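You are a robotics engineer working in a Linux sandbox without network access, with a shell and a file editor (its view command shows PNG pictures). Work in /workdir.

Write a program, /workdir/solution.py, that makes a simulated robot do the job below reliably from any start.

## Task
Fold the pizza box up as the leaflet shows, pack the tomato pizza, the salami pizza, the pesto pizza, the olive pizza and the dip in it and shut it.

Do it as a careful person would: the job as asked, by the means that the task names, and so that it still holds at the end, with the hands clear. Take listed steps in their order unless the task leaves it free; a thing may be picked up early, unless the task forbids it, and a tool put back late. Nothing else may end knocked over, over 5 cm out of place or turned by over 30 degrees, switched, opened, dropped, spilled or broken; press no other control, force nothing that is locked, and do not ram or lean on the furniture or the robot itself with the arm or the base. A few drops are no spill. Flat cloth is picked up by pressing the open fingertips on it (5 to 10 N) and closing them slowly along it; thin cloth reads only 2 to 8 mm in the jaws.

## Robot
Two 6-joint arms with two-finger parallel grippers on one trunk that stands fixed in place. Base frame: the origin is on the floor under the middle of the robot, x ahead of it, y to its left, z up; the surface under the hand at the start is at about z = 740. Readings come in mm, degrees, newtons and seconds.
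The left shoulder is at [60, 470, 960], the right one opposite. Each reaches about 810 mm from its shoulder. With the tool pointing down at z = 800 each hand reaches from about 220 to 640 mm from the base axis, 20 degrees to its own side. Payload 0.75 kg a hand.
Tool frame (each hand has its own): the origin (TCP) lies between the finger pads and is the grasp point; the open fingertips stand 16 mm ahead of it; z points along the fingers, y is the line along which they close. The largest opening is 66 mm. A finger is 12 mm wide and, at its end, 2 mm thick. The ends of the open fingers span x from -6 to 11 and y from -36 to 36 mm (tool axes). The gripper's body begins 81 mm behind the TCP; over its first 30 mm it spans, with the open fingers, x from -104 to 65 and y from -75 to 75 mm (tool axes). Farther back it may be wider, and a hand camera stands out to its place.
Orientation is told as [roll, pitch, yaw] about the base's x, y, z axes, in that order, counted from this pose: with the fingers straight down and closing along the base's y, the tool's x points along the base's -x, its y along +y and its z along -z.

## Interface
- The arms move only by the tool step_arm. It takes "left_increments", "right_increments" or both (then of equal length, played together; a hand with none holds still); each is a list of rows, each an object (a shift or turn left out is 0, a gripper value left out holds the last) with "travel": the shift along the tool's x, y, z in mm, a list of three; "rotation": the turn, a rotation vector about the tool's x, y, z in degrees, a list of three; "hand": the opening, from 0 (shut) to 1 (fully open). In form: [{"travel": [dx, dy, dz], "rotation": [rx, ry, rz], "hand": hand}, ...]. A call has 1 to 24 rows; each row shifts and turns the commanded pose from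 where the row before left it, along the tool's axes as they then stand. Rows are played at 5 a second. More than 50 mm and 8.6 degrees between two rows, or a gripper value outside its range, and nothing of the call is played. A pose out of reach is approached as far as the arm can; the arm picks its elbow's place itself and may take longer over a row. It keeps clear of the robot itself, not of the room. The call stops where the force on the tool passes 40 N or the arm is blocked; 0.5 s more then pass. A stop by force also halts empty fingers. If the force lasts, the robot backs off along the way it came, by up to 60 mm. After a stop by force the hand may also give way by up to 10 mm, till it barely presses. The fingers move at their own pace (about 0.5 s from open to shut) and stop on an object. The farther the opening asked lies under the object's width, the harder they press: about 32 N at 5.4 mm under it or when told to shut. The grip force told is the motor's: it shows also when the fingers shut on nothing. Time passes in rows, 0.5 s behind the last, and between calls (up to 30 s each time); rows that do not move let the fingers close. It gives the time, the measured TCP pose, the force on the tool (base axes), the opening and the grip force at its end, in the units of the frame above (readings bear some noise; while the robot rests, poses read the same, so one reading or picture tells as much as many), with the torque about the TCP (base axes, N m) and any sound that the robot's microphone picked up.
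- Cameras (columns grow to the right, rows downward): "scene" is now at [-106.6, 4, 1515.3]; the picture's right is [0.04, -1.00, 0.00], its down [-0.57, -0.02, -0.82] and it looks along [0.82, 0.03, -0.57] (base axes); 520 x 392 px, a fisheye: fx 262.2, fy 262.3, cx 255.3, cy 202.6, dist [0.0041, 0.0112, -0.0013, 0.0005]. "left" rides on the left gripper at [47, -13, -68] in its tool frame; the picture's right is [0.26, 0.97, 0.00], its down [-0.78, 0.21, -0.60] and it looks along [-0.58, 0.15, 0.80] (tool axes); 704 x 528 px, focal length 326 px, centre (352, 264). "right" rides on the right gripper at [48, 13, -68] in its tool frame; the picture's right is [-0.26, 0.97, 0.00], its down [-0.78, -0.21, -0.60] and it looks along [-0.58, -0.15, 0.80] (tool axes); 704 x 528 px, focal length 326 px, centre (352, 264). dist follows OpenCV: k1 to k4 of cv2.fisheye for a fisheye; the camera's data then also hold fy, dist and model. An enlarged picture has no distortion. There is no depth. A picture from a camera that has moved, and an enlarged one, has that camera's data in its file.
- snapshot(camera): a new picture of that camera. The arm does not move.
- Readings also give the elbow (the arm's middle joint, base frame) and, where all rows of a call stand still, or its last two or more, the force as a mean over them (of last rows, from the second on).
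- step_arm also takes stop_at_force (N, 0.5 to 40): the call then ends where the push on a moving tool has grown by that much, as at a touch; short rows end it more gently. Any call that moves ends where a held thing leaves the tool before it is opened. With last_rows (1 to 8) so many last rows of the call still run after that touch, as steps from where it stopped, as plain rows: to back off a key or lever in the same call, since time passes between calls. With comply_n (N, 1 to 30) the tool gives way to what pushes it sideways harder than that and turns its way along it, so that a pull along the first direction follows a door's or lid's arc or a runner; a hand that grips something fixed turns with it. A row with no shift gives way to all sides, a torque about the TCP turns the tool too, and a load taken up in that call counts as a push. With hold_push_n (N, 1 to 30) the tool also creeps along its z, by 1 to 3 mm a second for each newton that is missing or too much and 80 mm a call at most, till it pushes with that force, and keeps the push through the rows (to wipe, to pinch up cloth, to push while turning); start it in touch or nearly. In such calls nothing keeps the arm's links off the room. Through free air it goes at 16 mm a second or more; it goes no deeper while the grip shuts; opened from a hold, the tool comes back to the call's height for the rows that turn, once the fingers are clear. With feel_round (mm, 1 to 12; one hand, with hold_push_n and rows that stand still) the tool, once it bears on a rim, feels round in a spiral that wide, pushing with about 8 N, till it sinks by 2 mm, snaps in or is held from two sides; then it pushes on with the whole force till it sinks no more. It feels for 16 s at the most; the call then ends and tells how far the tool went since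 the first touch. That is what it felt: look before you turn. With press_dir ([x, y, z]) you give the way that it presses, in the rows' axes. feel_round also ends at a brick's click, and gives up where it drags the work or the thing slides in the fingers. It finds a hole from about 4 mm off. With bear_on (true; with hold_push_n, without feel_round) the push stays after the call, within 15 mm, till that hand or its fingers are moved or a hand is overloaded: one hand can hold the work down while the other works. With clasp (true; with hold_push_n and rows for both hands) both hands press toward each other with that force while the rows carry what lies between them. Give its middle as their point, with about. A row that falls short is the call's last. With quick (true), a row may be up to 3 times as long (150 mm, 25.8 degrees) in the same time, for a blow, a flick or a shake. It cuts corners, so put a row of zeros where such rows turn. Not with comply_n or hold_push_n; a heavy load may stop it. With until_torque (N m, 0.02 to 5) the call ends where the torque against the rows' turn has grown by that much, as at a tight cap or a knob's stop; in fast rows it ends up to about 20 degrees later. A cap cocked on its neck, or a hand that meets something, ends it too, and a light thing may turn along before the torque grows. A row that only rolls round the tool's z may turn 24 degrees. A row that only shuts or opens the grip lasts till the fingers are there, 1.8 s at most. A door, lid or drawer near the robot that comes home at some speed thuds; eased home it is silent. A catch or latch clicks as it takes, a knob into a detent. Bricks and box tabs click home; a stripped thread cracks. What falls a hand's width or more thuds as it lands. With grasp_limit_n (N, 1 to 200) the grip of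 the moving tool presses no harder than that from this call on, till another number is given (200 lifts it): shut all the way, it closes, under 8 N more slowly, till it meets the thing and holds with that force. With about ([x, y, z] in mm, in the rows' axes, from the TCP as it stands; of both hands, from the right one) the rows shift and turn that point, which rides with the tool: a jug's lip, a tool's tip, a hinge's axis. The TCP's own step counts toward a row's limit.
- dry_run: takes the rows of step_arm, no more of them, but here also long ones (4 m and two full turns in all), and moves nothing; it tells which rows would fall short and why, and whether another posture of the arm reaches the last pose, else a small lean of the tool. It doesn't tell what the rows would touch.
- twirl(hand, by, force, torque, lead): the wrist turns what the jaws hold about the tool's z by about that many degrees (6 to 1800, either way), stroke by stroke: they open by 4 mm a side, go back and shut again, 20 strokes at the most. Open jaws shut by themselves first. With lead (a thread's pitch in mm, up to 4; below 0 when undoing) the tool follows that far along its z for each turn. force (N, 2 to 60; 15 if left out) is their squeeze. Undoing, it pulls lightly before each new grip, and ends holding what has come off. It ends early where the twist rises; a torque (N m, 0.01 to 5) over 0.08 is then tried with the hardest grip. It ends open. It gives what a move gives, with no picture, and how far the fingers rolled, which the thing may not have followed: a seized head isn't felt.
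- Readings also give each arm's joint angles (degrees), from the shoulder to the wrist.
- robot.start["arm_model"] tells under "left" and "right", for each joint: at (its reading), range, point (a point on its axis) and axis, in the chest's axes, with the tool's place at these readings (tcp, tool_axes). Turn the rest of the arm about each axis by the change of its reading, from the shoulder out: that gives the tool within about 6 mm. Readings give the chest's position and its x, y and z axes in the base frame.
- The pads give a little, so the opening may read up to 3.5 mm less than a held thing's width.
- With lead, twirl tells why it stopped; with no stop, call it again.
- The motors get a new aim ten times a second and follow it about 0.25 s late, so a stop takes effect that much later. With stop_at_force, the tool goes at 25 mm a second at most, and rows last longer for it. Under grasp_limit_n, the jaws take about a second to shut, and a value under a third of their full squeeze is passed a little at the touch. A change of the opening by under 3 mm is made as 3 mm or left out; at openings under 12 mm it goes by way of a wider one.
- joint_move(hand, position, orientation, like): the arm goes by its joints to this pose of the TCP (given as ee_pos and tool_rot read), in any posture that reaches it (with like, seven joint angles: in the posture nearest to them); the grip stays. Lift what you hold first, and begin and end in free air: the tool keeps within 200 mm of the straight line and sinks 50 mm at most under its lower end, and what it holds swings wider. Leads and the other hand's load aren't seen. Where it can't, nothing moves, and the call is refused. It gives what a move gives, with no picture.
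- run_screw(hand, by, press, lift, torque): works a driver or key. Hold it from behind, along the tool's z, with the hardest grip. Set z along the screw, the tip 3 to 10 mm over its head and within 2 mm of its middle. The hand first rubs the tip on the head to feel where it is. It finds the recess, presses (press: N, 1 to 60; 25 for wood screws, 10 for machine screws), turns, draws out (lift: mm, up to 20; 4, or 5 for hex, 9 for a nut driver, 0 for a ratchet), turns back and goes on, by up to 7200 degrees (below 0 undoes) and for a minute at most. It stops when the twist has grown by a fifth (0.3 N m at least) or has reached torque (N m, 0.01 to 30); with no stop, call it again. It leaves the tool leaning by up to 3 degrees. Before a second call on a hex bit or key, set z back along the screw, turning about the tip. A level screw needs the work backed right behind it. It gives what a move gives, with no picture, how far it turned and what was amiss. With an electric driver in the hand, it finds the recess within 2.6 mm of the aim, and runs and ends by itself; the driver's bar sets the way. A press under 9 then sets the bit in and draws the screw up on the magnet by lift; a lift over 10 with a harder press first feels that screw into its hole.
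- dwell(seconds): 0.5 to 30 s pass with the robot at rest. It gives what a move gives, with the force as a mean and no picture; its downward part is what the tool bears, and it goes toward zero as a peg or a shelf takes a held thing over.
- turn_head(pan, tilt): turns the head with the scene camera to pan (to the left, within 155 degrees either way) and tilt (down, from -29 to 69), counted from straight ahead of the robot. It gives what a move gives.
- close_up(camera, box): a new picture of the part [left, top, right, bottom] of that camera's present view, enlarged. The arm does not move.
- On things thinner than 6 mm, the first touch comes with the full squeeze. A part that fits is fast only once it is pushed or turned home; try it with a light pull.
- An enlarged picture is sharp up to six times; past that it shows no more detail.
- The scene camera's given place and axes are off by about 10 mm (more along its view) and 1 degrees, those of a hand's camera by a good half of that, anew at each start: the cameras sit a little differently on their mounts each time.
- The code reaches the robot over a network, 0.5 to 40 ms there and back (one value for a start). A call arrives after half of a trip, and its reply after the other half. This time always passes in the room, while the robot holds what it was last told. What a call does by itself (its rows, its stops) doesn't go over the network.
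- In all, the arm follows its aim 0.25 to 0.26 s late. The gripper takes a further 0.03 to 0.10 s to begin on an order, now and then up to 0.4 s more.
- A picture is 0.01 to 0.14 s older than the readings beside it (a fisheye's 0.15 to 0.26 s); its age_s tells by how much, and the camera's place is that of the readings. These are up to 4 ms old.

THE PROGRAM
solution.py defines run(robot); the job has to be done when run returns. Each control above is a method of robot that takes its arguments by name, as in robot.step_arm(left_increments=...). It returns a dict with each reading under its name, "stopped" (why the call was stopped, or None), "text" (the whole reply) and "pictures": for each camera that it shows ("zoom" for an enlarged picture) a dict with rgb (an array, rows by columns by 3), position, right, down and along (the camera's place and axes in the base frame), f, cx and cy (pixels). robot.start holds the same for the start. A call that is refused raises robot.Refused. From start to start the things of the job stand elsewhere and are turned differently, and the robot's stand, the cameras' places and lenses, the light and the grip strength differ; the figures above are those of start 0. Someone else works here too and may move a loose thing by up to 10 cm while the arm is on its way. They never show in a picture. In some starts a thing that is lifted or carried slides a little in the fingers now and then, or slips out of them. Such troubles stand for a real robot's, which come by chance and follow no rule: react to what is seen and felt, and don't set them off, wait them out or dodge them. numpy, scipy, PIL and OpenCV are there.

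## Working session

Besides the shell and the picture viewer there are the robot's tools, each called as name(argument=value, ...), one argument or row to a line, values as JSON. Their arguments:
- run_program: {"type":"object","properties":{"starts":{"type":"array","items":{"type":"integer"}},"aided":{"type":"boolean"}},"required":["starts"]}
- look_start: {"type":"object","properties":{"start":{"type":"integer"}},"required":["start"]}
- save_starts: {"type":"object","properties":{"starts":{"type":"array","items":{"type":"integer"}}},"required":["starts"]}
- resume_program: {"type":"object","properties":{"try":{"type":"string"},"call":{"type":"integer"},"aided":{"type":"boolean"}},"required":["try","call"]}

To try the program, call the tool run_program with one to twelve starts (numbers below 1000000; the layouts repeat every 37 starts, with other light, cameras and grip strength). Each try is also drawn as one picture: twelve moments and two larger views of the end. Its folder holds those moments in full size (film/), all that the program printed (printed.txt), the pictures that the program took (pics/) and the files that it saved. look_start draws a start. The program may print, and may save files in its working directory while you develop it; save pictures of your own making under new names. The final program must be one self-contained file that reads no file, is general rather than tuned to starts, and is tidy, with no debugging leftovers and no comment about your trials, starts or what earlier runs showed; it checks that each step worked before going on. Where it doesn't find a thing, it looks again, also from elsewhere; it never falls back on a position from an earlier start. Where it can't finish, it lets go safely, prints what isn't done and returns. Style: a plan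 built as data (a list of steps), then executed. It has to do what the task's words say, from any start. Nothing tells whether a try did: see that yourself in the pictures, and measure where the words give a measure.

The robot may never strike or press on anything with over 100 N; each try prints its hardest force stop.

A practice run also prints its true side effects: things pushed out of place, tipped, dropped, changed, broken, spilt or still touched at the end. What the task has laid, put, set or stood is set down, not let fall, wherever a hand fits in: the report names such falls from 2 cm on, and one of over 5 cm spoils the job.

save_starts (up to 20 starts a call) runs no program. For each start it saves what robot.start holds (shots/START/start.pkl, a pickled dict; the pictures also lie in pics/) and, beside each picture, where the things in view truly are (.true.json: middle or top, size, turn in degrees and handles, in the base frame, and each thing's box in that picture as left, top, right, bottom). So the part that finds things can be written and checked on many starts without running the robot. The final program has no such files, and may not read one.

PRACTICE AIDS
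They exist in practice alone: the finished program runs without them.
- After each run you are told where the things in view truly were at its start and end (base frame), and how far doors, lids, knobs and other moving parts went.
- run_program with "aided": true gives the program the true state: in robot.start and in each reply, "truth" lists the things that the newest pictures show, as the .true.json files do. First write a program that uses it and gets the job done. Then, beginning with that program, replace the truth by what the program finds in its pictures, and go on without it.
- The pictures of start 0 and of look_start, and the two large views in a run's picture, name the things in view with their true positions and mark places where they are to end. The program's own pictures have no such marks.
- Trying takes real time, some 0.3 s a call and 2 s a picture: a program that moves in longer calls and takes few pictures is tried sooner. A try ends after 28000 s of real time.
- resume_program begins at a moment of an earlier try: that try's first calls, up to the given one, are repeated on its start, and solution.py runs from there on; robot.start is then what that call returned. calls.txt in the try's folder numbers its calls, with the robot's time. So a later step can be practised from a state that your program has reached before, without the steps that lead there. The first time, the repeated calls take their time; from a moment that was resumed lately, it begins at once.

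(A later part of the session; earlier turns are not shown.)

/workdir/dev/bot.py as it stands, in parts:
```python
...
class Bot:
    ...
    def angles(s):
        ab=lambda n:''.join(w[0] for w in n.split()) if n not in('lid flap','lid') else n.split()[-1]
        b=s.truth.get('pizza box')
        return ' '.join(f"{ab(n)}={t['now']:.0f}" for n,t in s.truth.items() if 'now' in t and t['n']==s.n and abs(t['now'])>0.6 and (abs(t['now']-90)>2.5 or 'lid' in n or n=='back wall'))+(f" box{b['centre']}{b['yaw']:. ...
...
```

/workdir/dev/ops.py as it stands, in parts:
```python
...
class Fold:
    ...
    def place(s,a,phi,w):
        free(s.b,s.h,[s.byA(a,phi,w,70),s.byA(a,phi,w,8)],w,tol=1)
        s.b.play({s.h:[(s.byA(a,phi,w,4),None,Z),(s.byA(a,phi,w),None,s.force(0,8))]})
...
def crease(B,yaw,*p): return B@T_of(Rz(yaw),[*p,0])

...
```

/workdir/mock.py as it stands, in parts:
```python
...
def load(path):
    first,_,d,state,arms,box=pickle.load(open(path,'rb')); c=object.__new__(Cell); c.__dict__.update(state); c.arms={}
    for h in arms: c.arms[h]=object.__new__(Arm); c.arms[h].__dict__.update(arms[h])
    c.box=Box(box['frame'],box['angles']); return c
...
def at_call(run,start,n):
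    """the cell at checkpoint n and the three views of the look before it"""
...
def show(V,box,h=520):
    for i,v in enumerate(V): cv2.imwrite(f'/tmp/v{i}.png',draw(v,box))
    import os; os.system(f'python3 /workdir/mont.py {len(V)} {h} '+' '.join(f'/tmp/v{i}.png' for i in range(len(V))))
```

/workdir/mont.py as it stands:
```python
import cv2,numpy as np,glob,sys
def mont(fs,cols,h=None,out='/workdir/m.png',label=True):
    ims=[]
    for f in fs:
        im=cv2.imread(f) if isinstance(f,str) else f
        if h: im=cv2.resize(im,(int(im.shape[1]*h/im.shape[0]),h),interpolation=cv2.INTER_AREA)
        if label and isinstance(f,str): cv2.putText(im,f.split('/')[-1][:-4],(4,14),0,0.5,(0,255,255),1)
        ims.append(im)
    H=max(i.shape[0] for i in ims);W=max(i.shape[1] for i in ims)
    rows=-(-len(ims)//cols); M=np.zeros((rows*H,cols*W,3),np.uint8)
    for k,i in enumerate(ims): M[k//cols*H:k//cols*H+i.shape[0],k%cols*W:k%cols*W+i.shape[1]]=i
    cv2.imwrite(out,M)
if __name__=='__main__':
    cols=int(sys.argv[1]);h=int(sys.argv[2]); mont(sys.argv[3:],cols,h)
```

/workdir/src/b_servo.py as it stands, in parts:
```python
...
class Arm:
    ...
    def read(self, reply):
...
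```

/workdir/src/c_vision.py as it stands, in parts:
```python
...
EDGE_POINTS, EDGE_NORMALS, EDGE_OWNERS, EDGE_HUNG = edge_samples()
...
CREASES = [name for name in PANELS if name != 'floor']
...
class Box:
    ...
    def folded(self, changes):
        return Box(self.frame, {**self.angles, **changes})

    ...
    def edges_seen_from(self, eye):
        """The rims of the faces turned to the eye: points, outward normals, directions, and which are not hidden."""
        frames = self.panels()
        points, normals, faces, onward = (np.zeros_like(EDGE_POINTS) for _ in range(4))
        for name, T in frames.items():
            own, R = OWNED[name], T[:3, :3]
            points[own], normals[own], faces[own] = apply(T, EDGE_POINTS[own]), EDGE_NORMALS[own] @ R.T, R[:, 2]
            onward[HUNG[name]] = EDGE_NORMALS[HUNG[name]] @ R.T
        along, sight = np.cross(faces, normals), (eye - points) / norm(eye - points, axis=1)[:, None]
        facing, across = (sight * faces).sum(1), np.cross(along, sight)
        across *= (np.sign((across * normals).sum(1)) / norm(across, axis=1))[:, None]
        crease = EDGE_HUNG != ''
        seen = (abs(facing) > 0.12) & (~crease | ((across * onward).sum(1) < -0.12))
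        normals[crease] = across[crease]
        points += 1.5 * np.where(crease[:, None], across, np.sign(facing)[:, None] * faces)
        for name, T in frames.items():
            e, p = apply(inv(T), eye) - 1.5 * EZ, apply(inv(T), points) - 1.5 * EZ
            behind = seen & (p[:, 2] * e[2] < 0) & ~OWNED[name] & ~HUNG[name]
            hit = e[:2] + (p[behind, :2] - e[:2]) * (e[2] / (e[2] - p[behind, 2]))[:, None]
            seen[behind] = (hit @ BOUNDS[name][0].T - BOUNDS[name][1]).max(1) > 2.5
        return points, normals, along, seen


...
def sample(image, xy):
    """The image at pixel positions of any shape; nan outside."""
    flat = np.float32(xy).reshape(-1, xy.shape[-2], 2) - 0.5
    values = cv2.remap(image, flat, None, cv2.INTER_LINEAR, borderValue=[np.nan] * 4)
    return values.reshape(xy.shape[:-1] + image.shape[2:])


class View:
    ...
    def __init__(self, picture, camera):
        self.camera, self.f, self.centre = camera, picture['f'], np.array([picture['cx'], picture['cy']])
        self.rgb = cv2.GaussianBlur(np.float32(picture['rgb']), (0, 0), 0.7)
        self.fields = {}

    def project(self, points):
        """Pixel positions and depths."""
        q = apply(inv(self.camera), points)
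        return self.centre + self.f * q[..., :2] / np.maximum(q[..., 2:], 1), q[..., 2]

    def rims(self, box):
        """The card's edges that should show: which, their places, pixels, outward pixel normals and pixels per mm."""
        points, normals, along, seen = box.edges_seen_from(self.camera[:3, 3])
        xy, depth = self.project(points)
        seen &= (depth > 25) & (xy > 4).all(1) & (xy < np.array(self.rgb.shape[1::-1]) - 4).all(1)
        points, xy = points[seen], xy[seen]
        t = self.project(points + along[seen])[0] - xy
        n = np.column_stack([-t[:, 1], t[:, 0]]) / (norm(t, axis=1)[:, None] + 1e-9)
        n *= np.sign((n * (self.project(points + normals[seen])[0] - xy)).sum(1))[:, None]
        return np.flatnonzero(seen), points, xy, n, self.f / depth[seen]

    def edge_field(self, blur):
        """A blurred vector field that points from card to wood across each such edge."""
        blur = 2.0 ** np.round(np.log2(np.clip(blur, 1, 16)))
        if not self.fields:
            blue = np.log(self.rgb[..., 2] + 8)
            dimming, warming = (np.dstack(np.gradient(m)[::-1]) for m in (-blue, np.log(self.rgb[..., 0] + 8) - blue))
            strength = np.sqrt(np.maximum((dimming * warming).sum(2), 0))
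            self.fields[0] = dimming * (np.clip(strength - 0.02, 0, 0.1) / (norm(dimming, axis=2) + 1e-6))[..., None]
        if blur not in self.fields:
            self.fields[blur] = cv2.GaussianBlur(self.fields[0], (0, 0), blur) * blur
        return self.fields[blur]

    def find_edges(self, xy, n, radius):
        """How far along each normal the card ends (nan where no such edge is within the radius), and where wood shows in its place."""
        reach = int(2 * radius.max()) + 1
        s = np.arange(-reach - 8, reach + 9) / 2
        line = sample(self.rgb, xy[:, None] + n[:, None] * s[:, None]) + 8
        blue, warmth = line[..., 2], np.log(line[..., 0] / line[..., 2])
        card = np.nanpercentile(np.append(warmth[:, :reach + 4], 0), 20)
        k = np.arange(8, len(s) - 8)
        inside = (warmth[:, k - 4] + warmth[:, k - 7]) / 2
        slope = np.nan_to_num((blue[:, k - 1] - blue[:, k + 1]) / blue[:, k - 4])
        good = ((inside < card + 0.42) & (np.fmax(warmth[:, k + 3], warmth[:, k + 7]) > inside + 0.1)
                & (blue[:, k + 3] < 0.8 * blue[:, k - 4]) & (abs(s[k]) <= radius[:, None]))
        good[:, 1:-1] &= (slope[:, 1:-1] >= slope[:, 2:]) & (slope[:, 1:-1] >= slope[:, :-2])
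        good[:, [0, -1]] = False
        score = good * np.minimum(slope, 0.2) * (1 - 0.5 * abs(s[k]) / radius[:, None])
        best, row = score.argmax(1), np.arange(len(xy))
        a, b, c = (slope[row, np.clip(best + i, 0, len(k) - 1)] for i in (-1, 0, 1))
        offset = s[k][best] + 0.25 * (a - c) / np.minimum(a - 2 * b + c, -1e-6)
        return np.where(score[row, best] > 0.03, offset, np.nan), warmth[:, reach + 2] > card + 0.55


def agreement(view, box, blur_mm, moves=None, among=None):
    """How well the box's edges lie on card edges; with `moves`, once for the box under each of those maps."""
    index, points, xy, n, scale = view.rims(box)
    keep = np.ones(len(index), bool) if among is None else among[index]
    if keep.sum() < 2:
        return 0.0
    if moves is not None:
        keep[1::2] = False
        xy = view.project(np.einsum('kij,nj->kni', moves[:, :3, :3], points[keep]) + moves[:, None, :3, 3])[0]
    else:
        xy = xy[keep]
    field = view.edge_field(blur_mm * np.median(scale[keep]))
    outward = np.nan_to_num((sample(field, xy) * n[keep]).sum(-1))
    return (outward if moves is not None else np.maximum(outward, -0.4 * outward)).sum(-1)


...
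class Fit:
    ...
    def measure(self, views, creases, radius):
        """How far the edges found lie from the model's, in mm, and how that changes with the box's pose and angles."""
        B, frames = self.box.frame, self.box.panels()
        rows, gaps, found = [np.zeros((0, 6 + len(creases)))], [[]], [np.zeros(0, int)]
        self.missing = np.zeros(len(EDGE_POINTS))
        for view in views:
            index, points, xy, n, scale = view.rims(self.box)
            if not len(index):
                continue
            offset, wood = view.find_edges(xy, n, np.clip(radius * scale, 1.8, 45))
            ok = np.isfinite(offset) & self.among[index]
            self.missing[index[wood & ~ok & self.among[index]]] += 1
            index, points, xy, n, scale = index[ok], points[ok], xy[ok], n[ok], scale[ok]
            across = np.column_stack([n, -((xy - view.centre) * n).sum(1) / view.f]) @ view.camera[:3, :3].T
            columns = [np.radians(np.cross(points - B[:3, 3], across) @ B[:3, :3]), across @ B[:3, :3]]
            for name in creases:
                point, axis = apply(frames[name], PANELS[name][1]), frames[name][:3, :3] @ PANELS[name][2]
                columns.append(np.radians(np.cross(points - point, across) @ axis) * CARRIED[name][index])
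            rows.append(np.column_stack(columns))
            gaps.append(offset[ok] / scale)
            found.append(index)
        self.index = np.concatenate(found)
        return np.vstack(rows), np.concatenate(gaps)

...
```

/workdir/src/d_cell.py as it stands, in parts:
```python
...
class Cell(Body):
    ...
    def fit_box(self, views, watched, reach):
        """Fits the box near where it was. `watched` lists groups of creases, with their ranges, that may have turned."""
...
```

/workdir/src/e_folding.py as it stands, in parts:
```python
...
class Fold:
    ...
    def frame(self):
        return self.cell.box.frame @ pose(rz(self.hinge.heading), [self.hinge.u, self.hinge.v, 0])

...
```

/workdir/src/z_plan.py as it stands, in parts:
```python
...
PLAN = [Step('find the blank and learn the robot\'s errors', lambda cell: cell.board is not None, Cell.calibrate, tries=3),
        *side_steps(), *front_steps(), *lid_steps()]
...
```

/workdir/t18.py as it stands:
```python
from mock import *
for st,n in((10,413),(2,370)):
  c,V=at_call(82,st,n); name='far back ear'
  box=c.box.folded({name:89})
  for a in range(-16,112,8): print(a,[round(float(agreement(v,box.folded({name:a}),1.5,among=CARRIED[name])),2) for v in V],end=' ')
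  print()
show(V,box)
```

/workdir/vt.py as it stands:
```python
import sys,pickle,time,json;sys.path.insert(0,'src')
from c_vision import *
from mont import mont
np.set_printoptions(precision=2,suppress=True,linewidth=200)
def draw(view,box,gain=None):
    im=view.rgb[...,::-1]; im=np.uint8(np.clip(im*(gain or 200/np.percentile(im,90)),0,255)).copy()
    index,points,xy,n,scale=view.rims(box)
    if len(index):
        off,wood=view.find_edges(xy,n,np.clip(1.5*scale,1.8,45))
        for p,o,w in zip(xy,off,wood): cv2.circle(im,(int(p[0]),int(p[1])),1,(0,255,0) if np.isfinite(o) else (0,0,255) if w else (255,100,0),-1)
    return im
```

View /workdir/m.png

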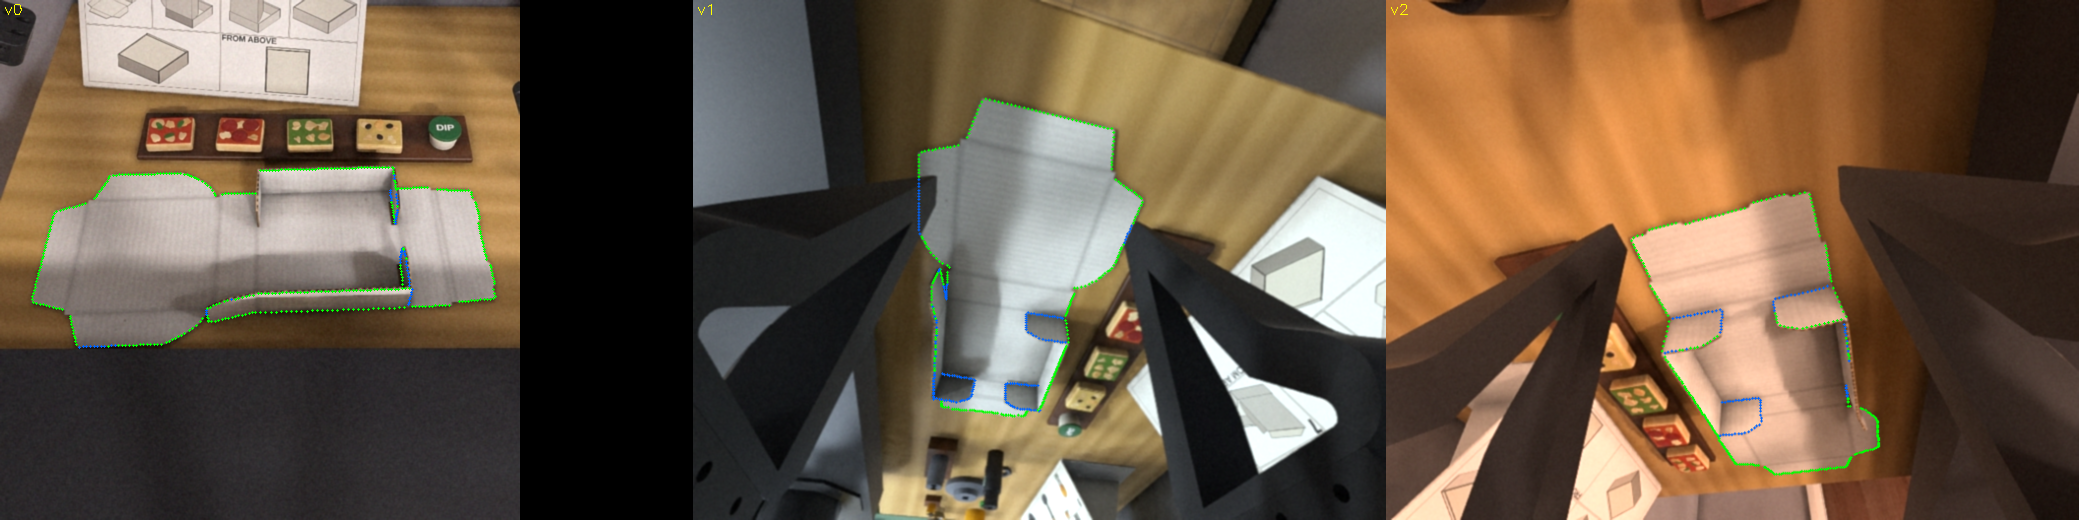

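```bash
cd /workdir; python3 - <<'E'
s=open('src/c_vision.py').read()
s=s.replace('''        """The rims of the faces turned to the eye: points, outward normals, directions, and which are not hidden."""''',
'''        """The rims of the faces turned to the eye: points, outward normals, directions, how squarely each face is seen, and which show."""''')
s=s.replace('''        crease = EDGE_HUNG != ''
        seen = (abs(facing) > 0.12) & (~crease | ((across * onward).sum(1) < -0.12))
        normals[crease] = across[crease]
        points += 1.5 * np.where(crease[:, None], across, np.sign(facing)[:, None] * faces)
''','''        crease, faces = EDGE_HUNG != '', np.sign(facing)[:, None] * faces
        end_on = ~crease & (abs(facing) <= 0.12) & ((sight * normals).sum(1) > 0.5)
        seen = end_on | (abs(facing) > 0.12) & (~crease | ((across * onward).sum(1) < -0.12))
        normals[crease], normals[end_on] = across[crease], -faces[end_on]
        points += 1.5 * np.where(crease[:, None], across, faces)
''')
s=s.replace("        return points, normals, along, seen\n","        return points, normals, along, abs(facing), seen\n")
s=s.replace('''        self.fields = {}
''','''        self.warmth, self.fields = np.log((self.rgb[..., 0] + 8) / (self.rgb[..., 2] + 8)), {}
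''')
s=s.replace('''which, their places, pixels, outward pixel normals and pixels per mm."""
        points, normals, along, seen =''','''which, their places, pixels, outward pixel normals, pixels per mm,
        and where bare wood shows in place of the card."""
        points, normals, along, facing, seen =''')
s=s.replace('''        return np.flatnonzero(seen), points, xy, n, self.f / depth[seen]
''','''        inside = sample(self.warmth, self.project(np.vstack([points - 5 * normals[seen], points[:1], box.frame[:3, 3]]))[0])
        bare = (inside[:len(xy)] > np.nanpercentile(np.append(inside, 0), 25) + 0.55) & (facing[seen] > 0.25)
        return np.flatnonzero(seen), points, xy, n, self.f / depth[seen], bare
''')
s=s.replace("np.vstack([points - 5 * normals[seen], points[:1], box.frame[:3, 3]])","np.vstack([points - 5 * normals[seen], box.frame[:3, 3]])")
s=s.replace('''(nan where no such edge is within the radius), and where wood shows in its place."""''','''(nan where no such edge is within the radius)."""''')
s=s.replace("offset, np.nan), warmth[:, reach + 2] > card + 0.55","offset, np.nan)")
s=s.replace('''            blue = np.log(self.rgb[..., 2] + 8)
            dimming, warming = (np.dstack(np.gradient(m)[::-1]) for m in (-blue, np.log(self.rgb[..., 0] + 8) - blue))
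''','''            dimming, warming = (np.dstack(np.gradient(m)[::-1]) for m in (-np.log(self.rgb[..., 2] + 8), self.warmth))
''')
s=s.replace("    index, points, xy, n, scale = view.rims(box)\n","    index, points, xy, n, scale, bare = view.rims(box)\n")
s=s.replace("    return (outward if moves is not None else np.maximum(outward, -0.4 * outward)).sum(-1)","    return (outward if moves is not None else np.where(bare[keep], -0.05, np.maximum(outward, -0.4 * outward))).sum(-1)")
s=s.replace("            index, points, xy, n, scale = view.rims(self.box)\n","            index, points, xy, n, scale, bare = view.rims(self.box)\n")
s=s.replace("offset, wood = view.find_edges","offset = view.find_edges").replace("index[wood & ~ok","index[bare & ~ok")
open('src/c_vision.py','w').write(s)
s=open('vt.py').read()
s=s.replace("index,points,xy,n,scale=view","index,points,xy,n,scale,wood=view").replace("off,wood=view","off=view")
open('vt.py','w').write(s)
E
cat > t19.py <<'E'
from mock import *
import re
AB={''.join(w[0] for w in n.split()) if ' ' in n else n:n for n in CREASES}
AB['fw']='front wall'
def cases(run,st):
    L=open(f'runs/{run:03d}_start{st}/log.txt').read().split('\n'); prev=None
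    for l in L:
        if 'RESULT' in l and '(' in l:
            n=int(l.split()[0]); n0=int(l.split()[3])
            if glob.glob(f'runs/{run:03d}_start{st}/ck_{n}.pkl'):
                step=PLAN[pickle.load(open(f'runs/{run:03d}_start{st}/ck_{n0}.pkl','rb'))[0]]
                names=[k for g in step.watch for k in g]
                yield n,n0,step,dict(zip(names,map(float,re.findall(r'\((-?\d+)\)',l))))
if __name__=='__main__':
  for a in sys.argv[1:]:
    run,st=map(int,a.split(':'))
    for n,n0,step,true in cases(run,st):
        c,V=at_call(run,st,n); before=load(f'runs/{run:03d}_start{st}/ck_{n0}.pkl').box.angles
        c.box=c.box.folded({k:before[k] for k in true}); t=time.time(); f=c.fit_box(V,step.watch,15)
        print(st,n,step.name[:22],' '.join(f'{k[:14]}={f.box.angles[k]:.1f}({v:.0f})' for k,v in true.items()),f'm{f.matched.sum()}/{f.missing.sum():.0f} t{time.time()-t:.1f}')
E
python3 t18.py; python3 t19.py 82:10 82:2 81:5
```

```text
-16 [-1.8, -1.41, 0.13] -8 [-1.8, -1.02, -0.33] 0 [-1.74, 1.19, 0.27] 8 [-0.93, 1.12, 0.54] 16 [-0.75, 0.36, 0.34] 24 [-0.64, 0.25, 0.21] 32 [-0.5, 0.15, 0.16] 40 [-0.37, 0.09, 0.13] 48 [-0.33, 0.07, 0.13] 56 [-0.28, 0.06, 0.14] 64 [0.28, 0.05, 0.15] 72 [0.47, 0.07, 0.17] 80 [0.64, 0.15, 0.22] 88 [0.55, 0.25, 0.26] 96 [0.6, 0.31, 0.34] 104 [0.27, 0.2, 0.21] 
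-16 [-1.74, -1.54, 0.0] -8 [-1.75, -1.25, 0.71] 0 [-1.68, -0.04, 0.27] 8 [-0.91, 0.91, 0.06] 16 [-0.77, 1.03, 0.02] 24 [-0.69, 0.37, 0.02] 32 [-0.35, 0.2, 0.03] 40 [-0.34, 0.09, 0.02] 48 [-0.29, 0.05, 0.03] 56 [-0.17, 0.05, 0.04] 64 [-0.08, 0.05, 0.04] 72 [0.09, 0.06, 0.04] 80 [0.88, 0.08, 0.06] 88 [1.28, 0.25, 0.16] 96 [0.3, 0.29, 0.14] 104 [0.15, 0.17, 0.06] 
10 106 raise the far side far side=14.9(14) m1084/0 t0.5
10 130 raise the far side far side=31.7(34) m999/0 t0.5
10 152 raise the far side far side=46.3(48) m900/0 t0.5
10 172 raise the far side far side=70.5(71) m855/0 t0.5
10 209 raise the near side near side=22.0(22) m1076/0 t0.5
10 232 raise the near side near side=37.2(41) m985/0 t0.5
10 255 raise the near side near side=58.0(62) m943/0 t0.5
10 290 square the far side far side=87.6(88) far front ear=-16.2(-16) far back ear=-16.0(-16) m1115/0 t0.8
10 311 square the near side near side=84.2(88) near front ear=-15.8(-16) near back ear=-14.7(-16) m1065/0 t0.8
10 330 square the near side near side=94.7(94) near front ear=-38.7(-38) near back ear=-38.3(-38) m1105/1 t0.9
10 352 fold in the far front  far side=86.6(87) far front ear=89.6(89) m1098/0 t0.7
10 390 fold in the near front near side=89.4(89) near front ear=90.5(90) m1065/0 t0.7
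10 413 fold in the far back e far side=86.9(87) far back ear=96.2(90) m988/0 t0.7
10 432 fold in the far back e far side=86.8(87) far back ear=96.1(90) m984/0 t0.7
10 451 fold in the far back e far side=86.8(87) far back ear=91.2(90) m940/0 t0.7
2 104 raise the far side far side=14.1(14) m949/0 t0.5
2 128 raise the far side far side=33.1(34) m870/0 t0.5
2 147 raise the far side far side=48.6(50) m799/0 t0.5
2 166 raise the far side far side=72.1(73) m737/0 t0.5
2 206 raise the near side near side=22.2(22) m1071/0 t0.5
2 230 raise the near side near side=40.8(41) m1018/0 t0.5
2 250 raise the near side near side=61.4(65) m904/0 t0.5
2 282 square the far side far side=88.5(89) far front ear=-20.1(-20) far back ear=-19.5(-20) m1047/0 t0.7
2 304 square the near side near side=87.1(87) near front ear=-11.7(-11) near back ear=-11.2(-11) m1127/0 t0.8
2 327 fold in the far front  far side=88.0(88) far front ear=89.7(90) m1105/0 t0.8
2 347 fold in the near front near side=87.5(87) near front ear=-0.4(90) m1022/0 t0.8
2 370 fold in the far back e far side=88.4(88) far back ear=88.6(89) m976/0 t0.7
2 386 fold in the far back e far side=88.3(88) far back ear=88.7(89) m1008/0 t0.7
2 405 fold in the far back e far side=88.4(88) far back ear=88.7(89) m965/0 t0.7
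5 232 raise the near side near side=0.9(1) m1066/0 t0.5
5 255 raise the near side near side=21.8(22) m1088/0 t0.5
5 278 raise the near side near side=41.6(42) m962/0 t0.5
5 298 raise the near side near side=66.6(66) m862/0 t0.5
5 321 square the far side far side=97.3(98) far front ear=-43.4(-44) far back ear=-44.9(-45) m950/0 t0.8
5 355 square the near side near side=96.0(96) near front ear=-45.5(-44) near back ear=-44.2(-44) m1138/0 t0.8
5 381 fold in the far front  far side=88.5(89) far front ear=89.7(89) m1084/0 t0.7
5 422 fold in the near front near side=89.7(89) near front ear=-2.9(89) m1014/2 t0.7
5 447 fold in the near front near side=89.5(89) near front ear=-2.9(89) m1013/2 t0.7
5 472 fold in the near front near side=89.7(89) near front ear=-3.6(89) m1011/2 t0.7
```

```bash
cd /workdir; ls; wc -l src/*; cat build.py; cat dev/footer.py
```

```text
all5.pkl
all6.pkl
build.py
cal0.pkl
cal0b.pkl
cal1.py
cal2.py
cal3.py
cal4.py
ck
design.py
dev
fr.py
fr2.py
geo.py
gv.py
hook_id.py
last.sh
lay.py
lg.sh
lib0.py
m.png
m10.png
m11.png
m2.png
m9.png
mock.py
mont.py
mosaic.npy
pics
poses20.npy
rect.py
runs
shots
solution.py
src
st.py
start0
summ.py
sv.py
t1.py
t10.py
t11.py
t12.py
t13.py
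t14.py
t15.py
t16.py
t17.py
t18.py
t19.py
t2.py
t3.py
t4.py
t5.py
t6.py
t7.py
t8.py
t9.py
vt.py
  206 src/a_geometry.py
  189 src/b_servo.py
  312 src/c_vision.py
  314 src/d_cell.py
  481 src/e_folding.py
  113 src/f_lid.py
   86 src/z_plan.py
 1701 total
#!/usr/bin/env python3
"""build.py final | build.py [stop=NAME] [resume=RUN:START:CALL] [hook=FILE]"""
import sys,glob,re
opt=dict(a.split('=',1) if '=' in a else (a,1) for a in sys.argv[1:])
parts=[re.sub(r'^from [a-z]_\w+ import \*\n','',open(f).read(),flags=re.M).strip('\n') for f in sorted(glob.glob('/workdir/src/*.py'))]
s='\n\n\n'.join(parts)+'\n'
if 'final' not in opt:
    ck=None
    if 'resume' in opt:
        r,st,c=opt['resume'].split(':'); ck=glob.glob(f'/workdir/runs/{int(r):03d}_start{st}/ck_{c}.pkl')[0]; print(ck)
    s+=open('/workdir/dev/footer.py').read()+f"STOP_AT = {opt.get('stop')!r}\nRESUME = {ck!r}\n"
    if 'hook' in opt: s+=open(opt['hook']).read()
open('/workdir/solution.py','w').write(s); compile(s,'solution.py','exec'); print(len(s.split('\n')),'lines')


# ======================= development only
import pickle as _pk, time as _time, traceback as _tb
np.set_printoptions(precision=1, suppress=True, linewidth=220)
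_D = dict(n=0, truth={}, log=None, t0=_time.time(), step=0)
_NAMES = {'far side': 'right side', 'near side': 'left side', 'far front ear': 'right front ear', 'near front ear': 'left front ear',
          'far back ear': 'right back ear', 'near back ear': 'left back ear', 'far wing': 'right lid wing', 'near wing': 'left lid wing', 'flap': 'lid flap'}
_ab = lambda n: ''.join(w[0] for w in n.split()) if ' ' in n else n
def LOG(*a):
    print(_D['n'], *a, file=_D['log'], flush=True)
def _true(name):
    t = _D['truth'].get(_NAMES.get(name, name)); return t['now'] if t and 'now' in t else np.nan
def _state(all=False):
    out = []
    for n in CREASES:
        v = _true(n)
        if np.isfinite(v) and (abs(v - _D.setdefault('last', {}).get(n, 0)) > 0.8 or (all and abs(v) > 0.8)): out.append(f'{_ab(n)}={v:.0f}'); _D['last'][n] = v
    b = _D['truth'].get('pizza box')
    if b:
        key = (*b['centre'], b['yaw'], b['tilt'])
        if key != _D.get('lastbox') or all: out.append('box' + ','.join(f'{x:.0f}' for x in key))
        _D['lastbox'] = key
    for n in ('tomato pizza', 'salami pizza', 'pesto pizza', 'olive pizza', 'dip'):
        b = _D['truth'].get(n)
        if b:
            key = (*b['centre'], b['yaw'], b['tilt'])
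            if key != _D.get('last' + n, key): out.append(n[:3] + ','.join(f'{x:.0f}' for x in key))
            _D['last' + n] = key
    return ' '.join(out)
_call = Body.call
def _logged_call(self, name, **kw):
    _D['n'] += 1
    try: r = _call(self, name, **kw)
    except Trouble as t: LOG(name, 'REFUSED', str(t)[:200]); raise
    for t in r.get('truth') or []: _D['truth'][t['name'].replace('pizza box ', '')] = t
    if name in ('step_arm', 'dwell'):
        hands = [h for h in SIDE if h + '_increments' in kw]
        who = [f.name for f in _tb.extract_stack()[:-1] if f.name not in ('play', 'move', 'move_both', 'call', 'wait', '<lambda>')][-1]
        LOG(who, *[f"{h[0]}:e{self.arms[h].error()} F{self.arms[h].force.round()} w{self.arms[h].width} g{self.arms[h].squeeze}" for h in hands], _state(),
            *[x[:160] for x in r['text'].split('\n') if x.startswith('heard')], (r['stopped'] or '')[:120])
    return r
Body.call = _logged_call
_look = Cell.look
def _logged_look(self, watched=(), hands=()):
    fit = _look(self, watched, hands); b = _D['truth'].get('pizza box'); B = self.box.frame
    d = f"d{B[:2, 3] - b['centre'][:2]} {yaw_of(B) - b['yaw']:.1f}" if b else ''
    names = [n for g in watched for n in g]
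    LOG('LOOK', f'{B[:3, 3]} {yaw_of(B):.1f}', d, f'm{fit.matched.sum()}/{fit.missing.sum():.0f} rms{fit.rms:.2f}',
        *[f'{_ab(n)}={self.box.angles[n]:.1f}({_true(n):.0f})' for n in CREASES if n in names or abs(self.box.angles[n] - _true(n)) > 2.5])
    return fit
Cell.look = _logged_look
Cell.__getstate__ = lambda self: {k: v for k, v in self.__dict__.items() if k != 'robot'}
_attempt = attempt
def attempt(cell, step):
    i = [s.name for s in PLAN].index(step.name)
    if step.name.startswith(STOP_AT or '#'): raise Trouble('stop here')
    arms = {h: a.__dict__ for h, a in cell.arms.items()}
    state = {k: v for k, v in cell.__dict__.items() if k not in ('robot', 'arms', 'box')}
    _pk.dump((i, _D['n'], {k: v for k, v in _D.items() if k != 'log'}, state, arms, cell.box.__dict__), open(f"ck_{_D['n']}.pkl", 'wb'))
    n0 = _D['n']; LOG('==== ATTEMPT', step.name, _state(True))
    _attempt(cell, step)
    names = [n for g in step.watch for n in g]
    LOG('==== RESULT', n0, step.name[:24], *[f'{_ab(n)}={cell.box.angles[n]:.0f}({_true(n):.0f})' for n in names], 'ok' if step.done(cell) else '', f"t{_time.time() - _D['t0']:.0f}")
def run(robot):
    _D['log'] = open('log.txt', 'w'); cell, first = Cell(robot), 0
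    for t in robot.start.get('truth') or []: _D['truth'][t['name'].replace('pizza box ', '')] = t
    if RESUME:
        first, _, d, state, arms, box = _pk.load(open(RESUME, 'rb')); _D.update(d); cell.__dict__.update(state); cell.box.__dict__.update(box)
        for h in arms: cell.arms[h].__dict__.update(arms[h])
        _D['t0'] = _time.time()
    to_do = list(PLAN[first:])
    try:
        HOOK(cell)
        while to_do and carry_out(cell, to_do[0]): to_do.pop(0)
    except Trouble as trouble: print(f'{to_do[0].name}: {trouble}')
    except Exception: print(_tb.format_exc()[-900:])
    LOG('END', _state(True))
    print('calls', _D['n'], 'first not done:', to_do[0].name if to_do else None)
def HOOK(cell): pass
```

```bash
cd /workdir; cat src/a_geometry.py src/b_servo.py
```

```text
"""Folds a pizza box as its leaflet shows, packs four pizzas and a dip in it and shuts it.

Lengths are in mm, angles in degrees and forces in N. Poses are 4 x 4 matrices in the base frame.
The box frame has its origin on the table under the middle of the box's floor; v runs from the
front wall to the lid, u across (away from the robot), z up.
"""
from collections import namedtuple
from functools import partial
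from itertools import product

import cv2
import numpy as np
from scipy.optimize import least_squares
from scipy.spatial.transform import Rotation

inv = np.linalg.inv
norm = np.linalg.norm
TABLE = 740.0
EX, EY, EZ = np.eye(3)
ZERO = np.zeros(3)


# ---------------------------------------------------------------------------- geometry

def sind(a):
    return np.sin(np.radians(a))


def cosd(a):
    return np.cos(np.radians(a))


def atand(y, x):
    return np.degrees(np.arctan2(y, x))


def unit(v):
    return np.asarray(v, float) / max(norm(v), 1e-9)


def ray(a):
    return np.array([cosd(a), sind(a)])


def span(a, b, step):
    """Values from a to b, both included, less than step apart."""
    return np.linspace(a, b, int(abs(b - a) / step) + 2)


def rx(a):
    c, s = cosd(a), sind(a)
    return np.array([[1, 0, 0], [0, c, -s], [0, s, c]])


def ry(a):
    c, s = cosd(a), sind(a)
    return np.array([[c, 0, s], [0, 1, 0], [-s, 0, c]])


def rz(a):
    c, s = cosd(a), sind(a)
    return np.array([[c, -s, 0], [s, c, 0], [0, 0, 1]])


def rotation(vector):
    return cv2.Rodrigues(np.radians(np.asarray(vector, float)))[0]


def rotation_vector(R):
    return Rotation.from_matrix(R).as_rotvec(degrees=True)


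def pose(R, p):
    T = np.eye(4)
    T[:3, :3], T[:3, 3] = R, p
    return T


def shift(*p):
    return pose(np.eye(3), p)


def up(T, dz):
    return shift(0, 0, dz) @ T


def back(T, d):
    """The tool drawn back along its own axis."""
    return T @ shift(0, 0, -d)


def twist(x):
    return pose(rotation(x[:3]), x[3:6])


def twist_of(T):
    return np.append(np.degrees(cv2.Rodrigues(T[:3, :3])[0]), T[:3, 3])


def about(point, axis, angle):
    R = rotation(unit(axis) * angle)
    return pose(R, point - R @ np.asarray(point, float))


def on_table(x, y, yaw):
    return pose(rz(yaw), [x, y, TABLE])


def yaw_of(T):
    return atand(T[1, 0], T[0, 0])


def apply(T, points):
    return np.asarray(points, float) @ T[:3, :3].T + T[:3, 3]


def axes(z, y):
    """The rotation with this z axis whose y axis is nearest to y."""
    x = unit(np.cross(y, z))
    return np.column_stack([x, np.cross(unit(z), x), unit(z)])


def between(A, B, t):
    return pose(A[:3, :3] @ rotation(t * rotation_vector(A[:3, :3].T @ B[:3, :3])), A[:3, 3] + t * (B[:3, 3] - A[:3, 3]))


def steps_between(A, B, mm, degrees):
    return int(max(norm(B[:3, 3] - A[:3, 3]) / mm, norm(rotation_vector(A[:3, :3].T @ B[:3, :3])) / degrees)) + 1


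# ---------------------------------------------------------------------------- the arms

SIDE = {'left': -1, 'right': 1}
OTHER = {'left': 'right', 'right': 'left'}
DOWN = np.diag([-1.0, 1.0, -1.0])
TIP = np.array([2.5, 0.0, 16.5])
LIMITS = np.array([[-175, 175], [-104, 70], [2, 178], [-175, 175], [-105, 126], [-175, 175]])


class Trouble(Exception):
    """Something did not go as planned; the step is taken up again from what the cameras then show."""


def tool_at(R, point, tip=TIP):
    """The tool pose with these axes that has the tool point `tip` at `point`."""
    return pose(R, point - R @ np.asarray(tip, float))


def leaning(hand, lean, yaw=0):
    """The axes of a tool that points down, turned by `yaw`, and then leans toward its own arm's side."""
    return rx(lean * SIDE[hand]) @ rz(yaw) @ DOWN


def low_tip(R, y=0.0):
    """The corner of a fingertip that touches a level surface first."""
    return TIP + [5 * np.clip(-8 * R[2, 0], -1, 1), y, 0]


def shoulder(hand):
    return np.array([60.0, -470.0 * SIDE[hand], 960.0])


def chain(hand, q):
    """The tool's pose, and a point on and the direction of each joint's axis."""
    s, root = SIDE[hand], shoulder(hand)
    A = rz(s * q[0])
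    B = A @ ry(q[1])
    C = B @ ry(q[2])
    D = C @ rz(s * q[3])
    E = D @ ry(q[4])
    F = E @ rz(s * q[5])
    elbow = root + B @ [60, 0, 300]
    wrist = elbow + 300 * C[:, 2]
    return (pose(F, wrist + 200 * F[:, 2]), np.array([root, root, elbow, wrist, wrist, wrist]),
            np.array([s * EZ, A[:, 1], A[:, 1], s * C[:, 2], D[:, 1], s * E[:, 2]]))


def forward(hand, q):
    return chain(hand, q)[0]


def inverse(hand, T, near=None):
    """The joint angles for a tool pose, with the wrist bent the usual way or as in `near`; None if out of reach."""
    s, upper = SIDE[hand], np.hypot(60, 300)
    w = T[:3, 3] - 200 * T[:3, 2] - shoulder(hand)
    c = (w @ w - upper ** 2 - 300 ** 2) / (600 * upper)
    if abs(c) > 1:
        return None
    bend, crank, heading = np.degrees(np.arccos(c)), atand(60, 300), atand(w[1], w[0])
    lift = atand(np.hypot(w[0], w[1]), w[2]) - atand(300 * sind(bend), upper + 300 * c)
    M = (rz(heading) @ ry(lift + bend)).T @ T[:3, :3]
    options = [np.array([s * heading, lift - crank, bend + crank, s * atand(g * M[1, 2], g * M[0, 2]),
                         g * np.degrees(np.arccos(np.clip(M[2, 2], -1, 1))), s * atand(g * M[2, 1], -g * M[2, 0])])
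               for g in (1, -1)]
    return options[0] if near is None else min(options, key=lambda q: abs(q - near).sum())


def margin(hand, poses):
    """How many degrees the arm keeps from its limits and its singular postures along these poses."""
    qs = [inverse(hand, T) for T in poses]
    if any(q is None for q in qs):
        return -99.0
    qs = np.array(qs)
    if len(qs) > 1 and abs(np.diff(qs, axis=0)).max() > 90:
        return -50.0
    return min((qs - LIMITS[:, 0]).min(), (LIMITS[:, 1] - qs).min(), qs[:, 2].min() - 25, qs[:, 4].min() - 8)
from a_geometry import *


# ---------------------------------------------------------------------------- driving soft joints

OPEN = 66.0
STIFFNESS = np.array([2.9, 3.4, 6.7, 1.1, 2.4, 1.0])  # N m per degree
# Degrees that each joint sags: per N m of the upper arm, the forearm, the hand's length and its width, and always.
SAG = np.array([[0, 0, 0, 0, 0], [0.336, 0.223, 0.253, -0.033, 0.1], [0, 0.076, -0.05, 0.02, 0.14],
                [0, 0, 0.45, -0.02, -0.03], [0, 0, 0.3, -0.03, 0], [0, 0, 0, -0.13, 0.03]])
# Degrees that friction holds each joint back: always, and per N m of load.
FRICTION = np.array([[0.11, 0], [0.4, 0.107], [0.37, 0], [0.12, 0], [0.21, 0], [0.12, 0]])

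# One fifth of a second of motion: where the tool shall be, the opening, and the force it shall exert. None keeps the last.
Row = namedtuple('Row', 'pose width push', defaults=(None, None))


def sag_and_friction(hand, q):
    T, points, spins = chain(hand, q)
    levers = np.array([points[2] - points[1], points[3] - points[2], 100 * T[:3, 2], 100 * T[:3, 0]])
    torques = spins @ np.cross(levers, [0, 0, -0.0098]).T
    torques[2:, 0] = torques[3:, 1] = 0
    return (SAG[:, :4] * torques).sum(1) + SAG[:, 4], FRICTION[:, 0] + FRICTION[:, 1] * abs(torques @ [1.9, 1.3, 1, -0.15])


class Arm:
    """One arm: how its readings map to the room, and what it has been told."""

    def __init__(self, hand, reply):
        self.hand, self.offsets, self.base, self.mount = hand, np.zeros(6), np.eye(4), None
        self.read(reply)
        self.restart(self.reading, known=False)

    def read(self, reply):
        R = Rotation.from_euler('xyz', reply[self.hand + '_tool_rot'], degrees=True).as_matrix() @ DOWN
        self.reading = pose(R, reply[self.hand + '_ee_pos'])
        angles = np.delete(reply[self.hand + '_joint angles'], 2)
        exact = inverse(self.hand, self.reading, angles)
        self.q = exact if exact is not None and abs(exact - angles).max() < 3 else angles
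        self.width, self.squeeze = reply[self.hand + '_width'], reply[self.hand + '_grasp_force']
        self.force = np.array(reply[self.hand + '_force'])

    def restart(self, command, known):
        """Take the arm to have this command; after a stop it is known only roughly."""
        self.command, self.known, self.aimed, self.goal = command, known, self.q.copy(), self.tool()
        self.sense, self.lead, self.push = np.zeros(6), np.zeros(6), ZERO

    def tool(self):
        """Where the tool truly is."""
        return self.base @ forward(self.hand, self.q + self.offsets)

    def error(self):
        return apply(self.tool(), TIP) - apply(self.goal, TIP)

    def joints(self, T):
        q = inverse(self.hand, inv(self.base) @ T, self.aimed + self.offsets)
        if q is None:
            raise Trouble(f'out of the {self.hand} hand\'s reach')
        return q - self.offsets

    def as_read(self, T):
        """What the readings tell when the tool is truly at T."""
        q = inverse(self.hand, inv(self.base) @ T)
        return T if q is None else forward(self.hand, q - self.offsets)

    def aim(self, T, push):
        """The command that brings the tool to T against sag and friction and makes it push."""
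        q = self.joints(T)
        if push is not None:
            self.push = np.array(push, float)
        _, points, spins = chain(self.hand, q)
        lead = np.cross(spins, apply(T, TIP) - points) @ self.push / 1000 / STIFFNESS
        # Friction keeps its last sense in free air. Under a firm push it fades as soon as a joint stands.
        if norm(self.push) > 9:
            self.sense = 0.85 * np.clip((q - self.aimed) / 0.1, -1, 1)
        else:
            self.sense = np.clip(self.sense + (q - self.aimed + 0.3 * (lead - self.lead)) / 0.04, -1, 1)
        self.aimed, self.lead, self.goal = q, lead, T
        sag, friction = sag_and_friction(self.hand, q)
        return forward(self.hand, q + lead + self.sense * friction - sag)


def line(start, poses, width=None, push=ZERO, mm=25, degrees=7):
    """Rows that lead straight from pose to pose."""
    rows = []
    for T in poses:
        n = steps_between(start, T, mm, degrees)
        rows += [Row(between(start, T, (i + 1) / n), width, push) for i in range(n)]
        start = T
    return rows


class Body:
    """The robot's controls, with both arms kept track of."""

    def __init__(self, robot):
        self.robot, self.clicks = robot, 0
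        self.arms = {hand: Arm(hand, robot.start) for hand in SIDE}

    def call(self, name, **arguments):
        try:
            reply = getattr(self.robot, name)(**arguments)
        except self.robot.Refused as refusal:
            raise Trouble(f'{name} was refused: {refusal}') from None
        if 'left_ee_pos' in reply:
            for arm in self.arms.values():
                arm.read(reply)
        self.clicks += sum(text.count('click') for text in reply['text'].split('\n') if text.startswith('heard'))
        return reply

    def wait(self, seconds):
        self.call('dwell', seconds=seconds)

    def increments(self, paths):
        """The paths as step_arm takes them, and for each of its rows the path's row that it serves."""
        rows, serves = {hand: [] for hand in paths}, []
        for i in range(max(map(len, paths.values()))):
            moves, n = {}, 1
            for hand, path in paths.items():
                arm, row = self.arms[hand], Row(*path[min(i, len(path) - 1)])
                before, pushed = arm.command, norm(arm.push)
                if i < len(path):
                    arm.command = arm.aim(row.pose, row.push)
                moves[hand] = before, arm.command, row.width
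                n = max(n, steps_between(before, arm.command, 48, 8.4), int(np.ceil((norm(arm.push) - pushed) / 4.1)))
            for hand, (A, B, width) in moves.items():
                for k in range(n):
                    step = inv(between(A, B, k / n)) @ between(A, B, (k + 1) / n)
                    grip = {} if width is None else {'hand': float(np.clip(width / OPEN, 0, 1))}
                    rows[hand].append({'travel': step[:3, 3].tolist(), 'rotation': rotation_vector(step[:3, :3]).tolist(), **grip})
            serves += [i] * n
        return rows, serves

    def play(self, paths, squeeze=None, carrying=False):
        """Plays rows for one hand or both. Card that slips from the jaws ends nothing, unless it was being carried."""
        try:
            rows, serves = self.increments(paths)
        except Trouble:
            self.lose_track(paths)
            raise
        size = -(-len(serves) // -(-len(serves) // 24))
        limit = {} if squeeze is None else {'grasp_limit_n': squeeze}
        for i in range(0, len(serves), size):
            reply = self.call('step_arm', **{hand + '_increments': part[i:i + size] for hand, part in rows.items()}, **limit)
            why = reply['stopped'] or ' '.join(text for text in reply['text'].split('\n') if 'out of reach' in text)
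            if why:
                self.lose_track(paths)
                if carrying or 'held thing' not in why:
                    raise Trouble(why)
                done = serves[min(i + int(why.split()[3]), len(serves)) - 1]
                return self.play({hand: path[min(done, len(path) - 1):] for hand, path in paths.items()}, squeeze)

    def lose_track(self, hands):
        """After a stop the arms are held up where they are."""
        for hand in hands:
            arm = self.arms[hand]
            arm.restart(forward(hand, arm.q - sag_and_friction(hand, arm.q)[0]), known=False)

    def regain_track(self, hand):
        """A joint move to where the arm is makes its command known again. It must be in free air."""
        arm = self.arms[hand]
        T = arm.reading
        angles = Rotation.from_matrix(T[:3, :3] @ DOWN).as_euler('xyz', degrees=True)
        self.call('joint_move', hand=hand, position=T[:3, 3].tolist(), orientation=angles.tolist(), like=np.insert(arm.q, 2, 0).tolist())
        arm.restart(T, known=True)

    def move(self, hand, poses, width=None, within=None, mm=25, **options):
        """Through free air, straight from pose to pose; with `within`, till the fingertips are that near to the last."""
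        self.play({hand: line(self.arms[hand].goal, poses, width, mm=mm)}, **options)
        if within:
            self.settle(hand, within, **options)

    def move_both(self, poses, width=None):
        """Both hands in step, each through its poses."""
        paths = {hand: [] for hand in poses}
        for stage in zip(*poses.values()):
            starts = [paths[hand][-1].pose if paths[hand] else self.arms[hand].goal for hand in poses]
            n = max(steps_between(A, B, 25, 7) for A, B in zip(starts, stage))
            for hand, A, B in zip(poses, starts, stage):
                paths[hand] += [Row(between(A, B, (i + 1) / n), width, ZERO) for i in range(n)]
        self.play(paths)

    def settle(self, hand, within, **options):
        """Nudges the joints that are off and lets the others rest."""
        arm = self.arms[hand]
        for _ in range(3):
            if norm(arm.error()) > within:
                arm.sense = np.clip((arm.aimed - arm.q) / 0.25, -1, 1)
                self.play({hand: [Row(arm.goal)]}, **options)
```

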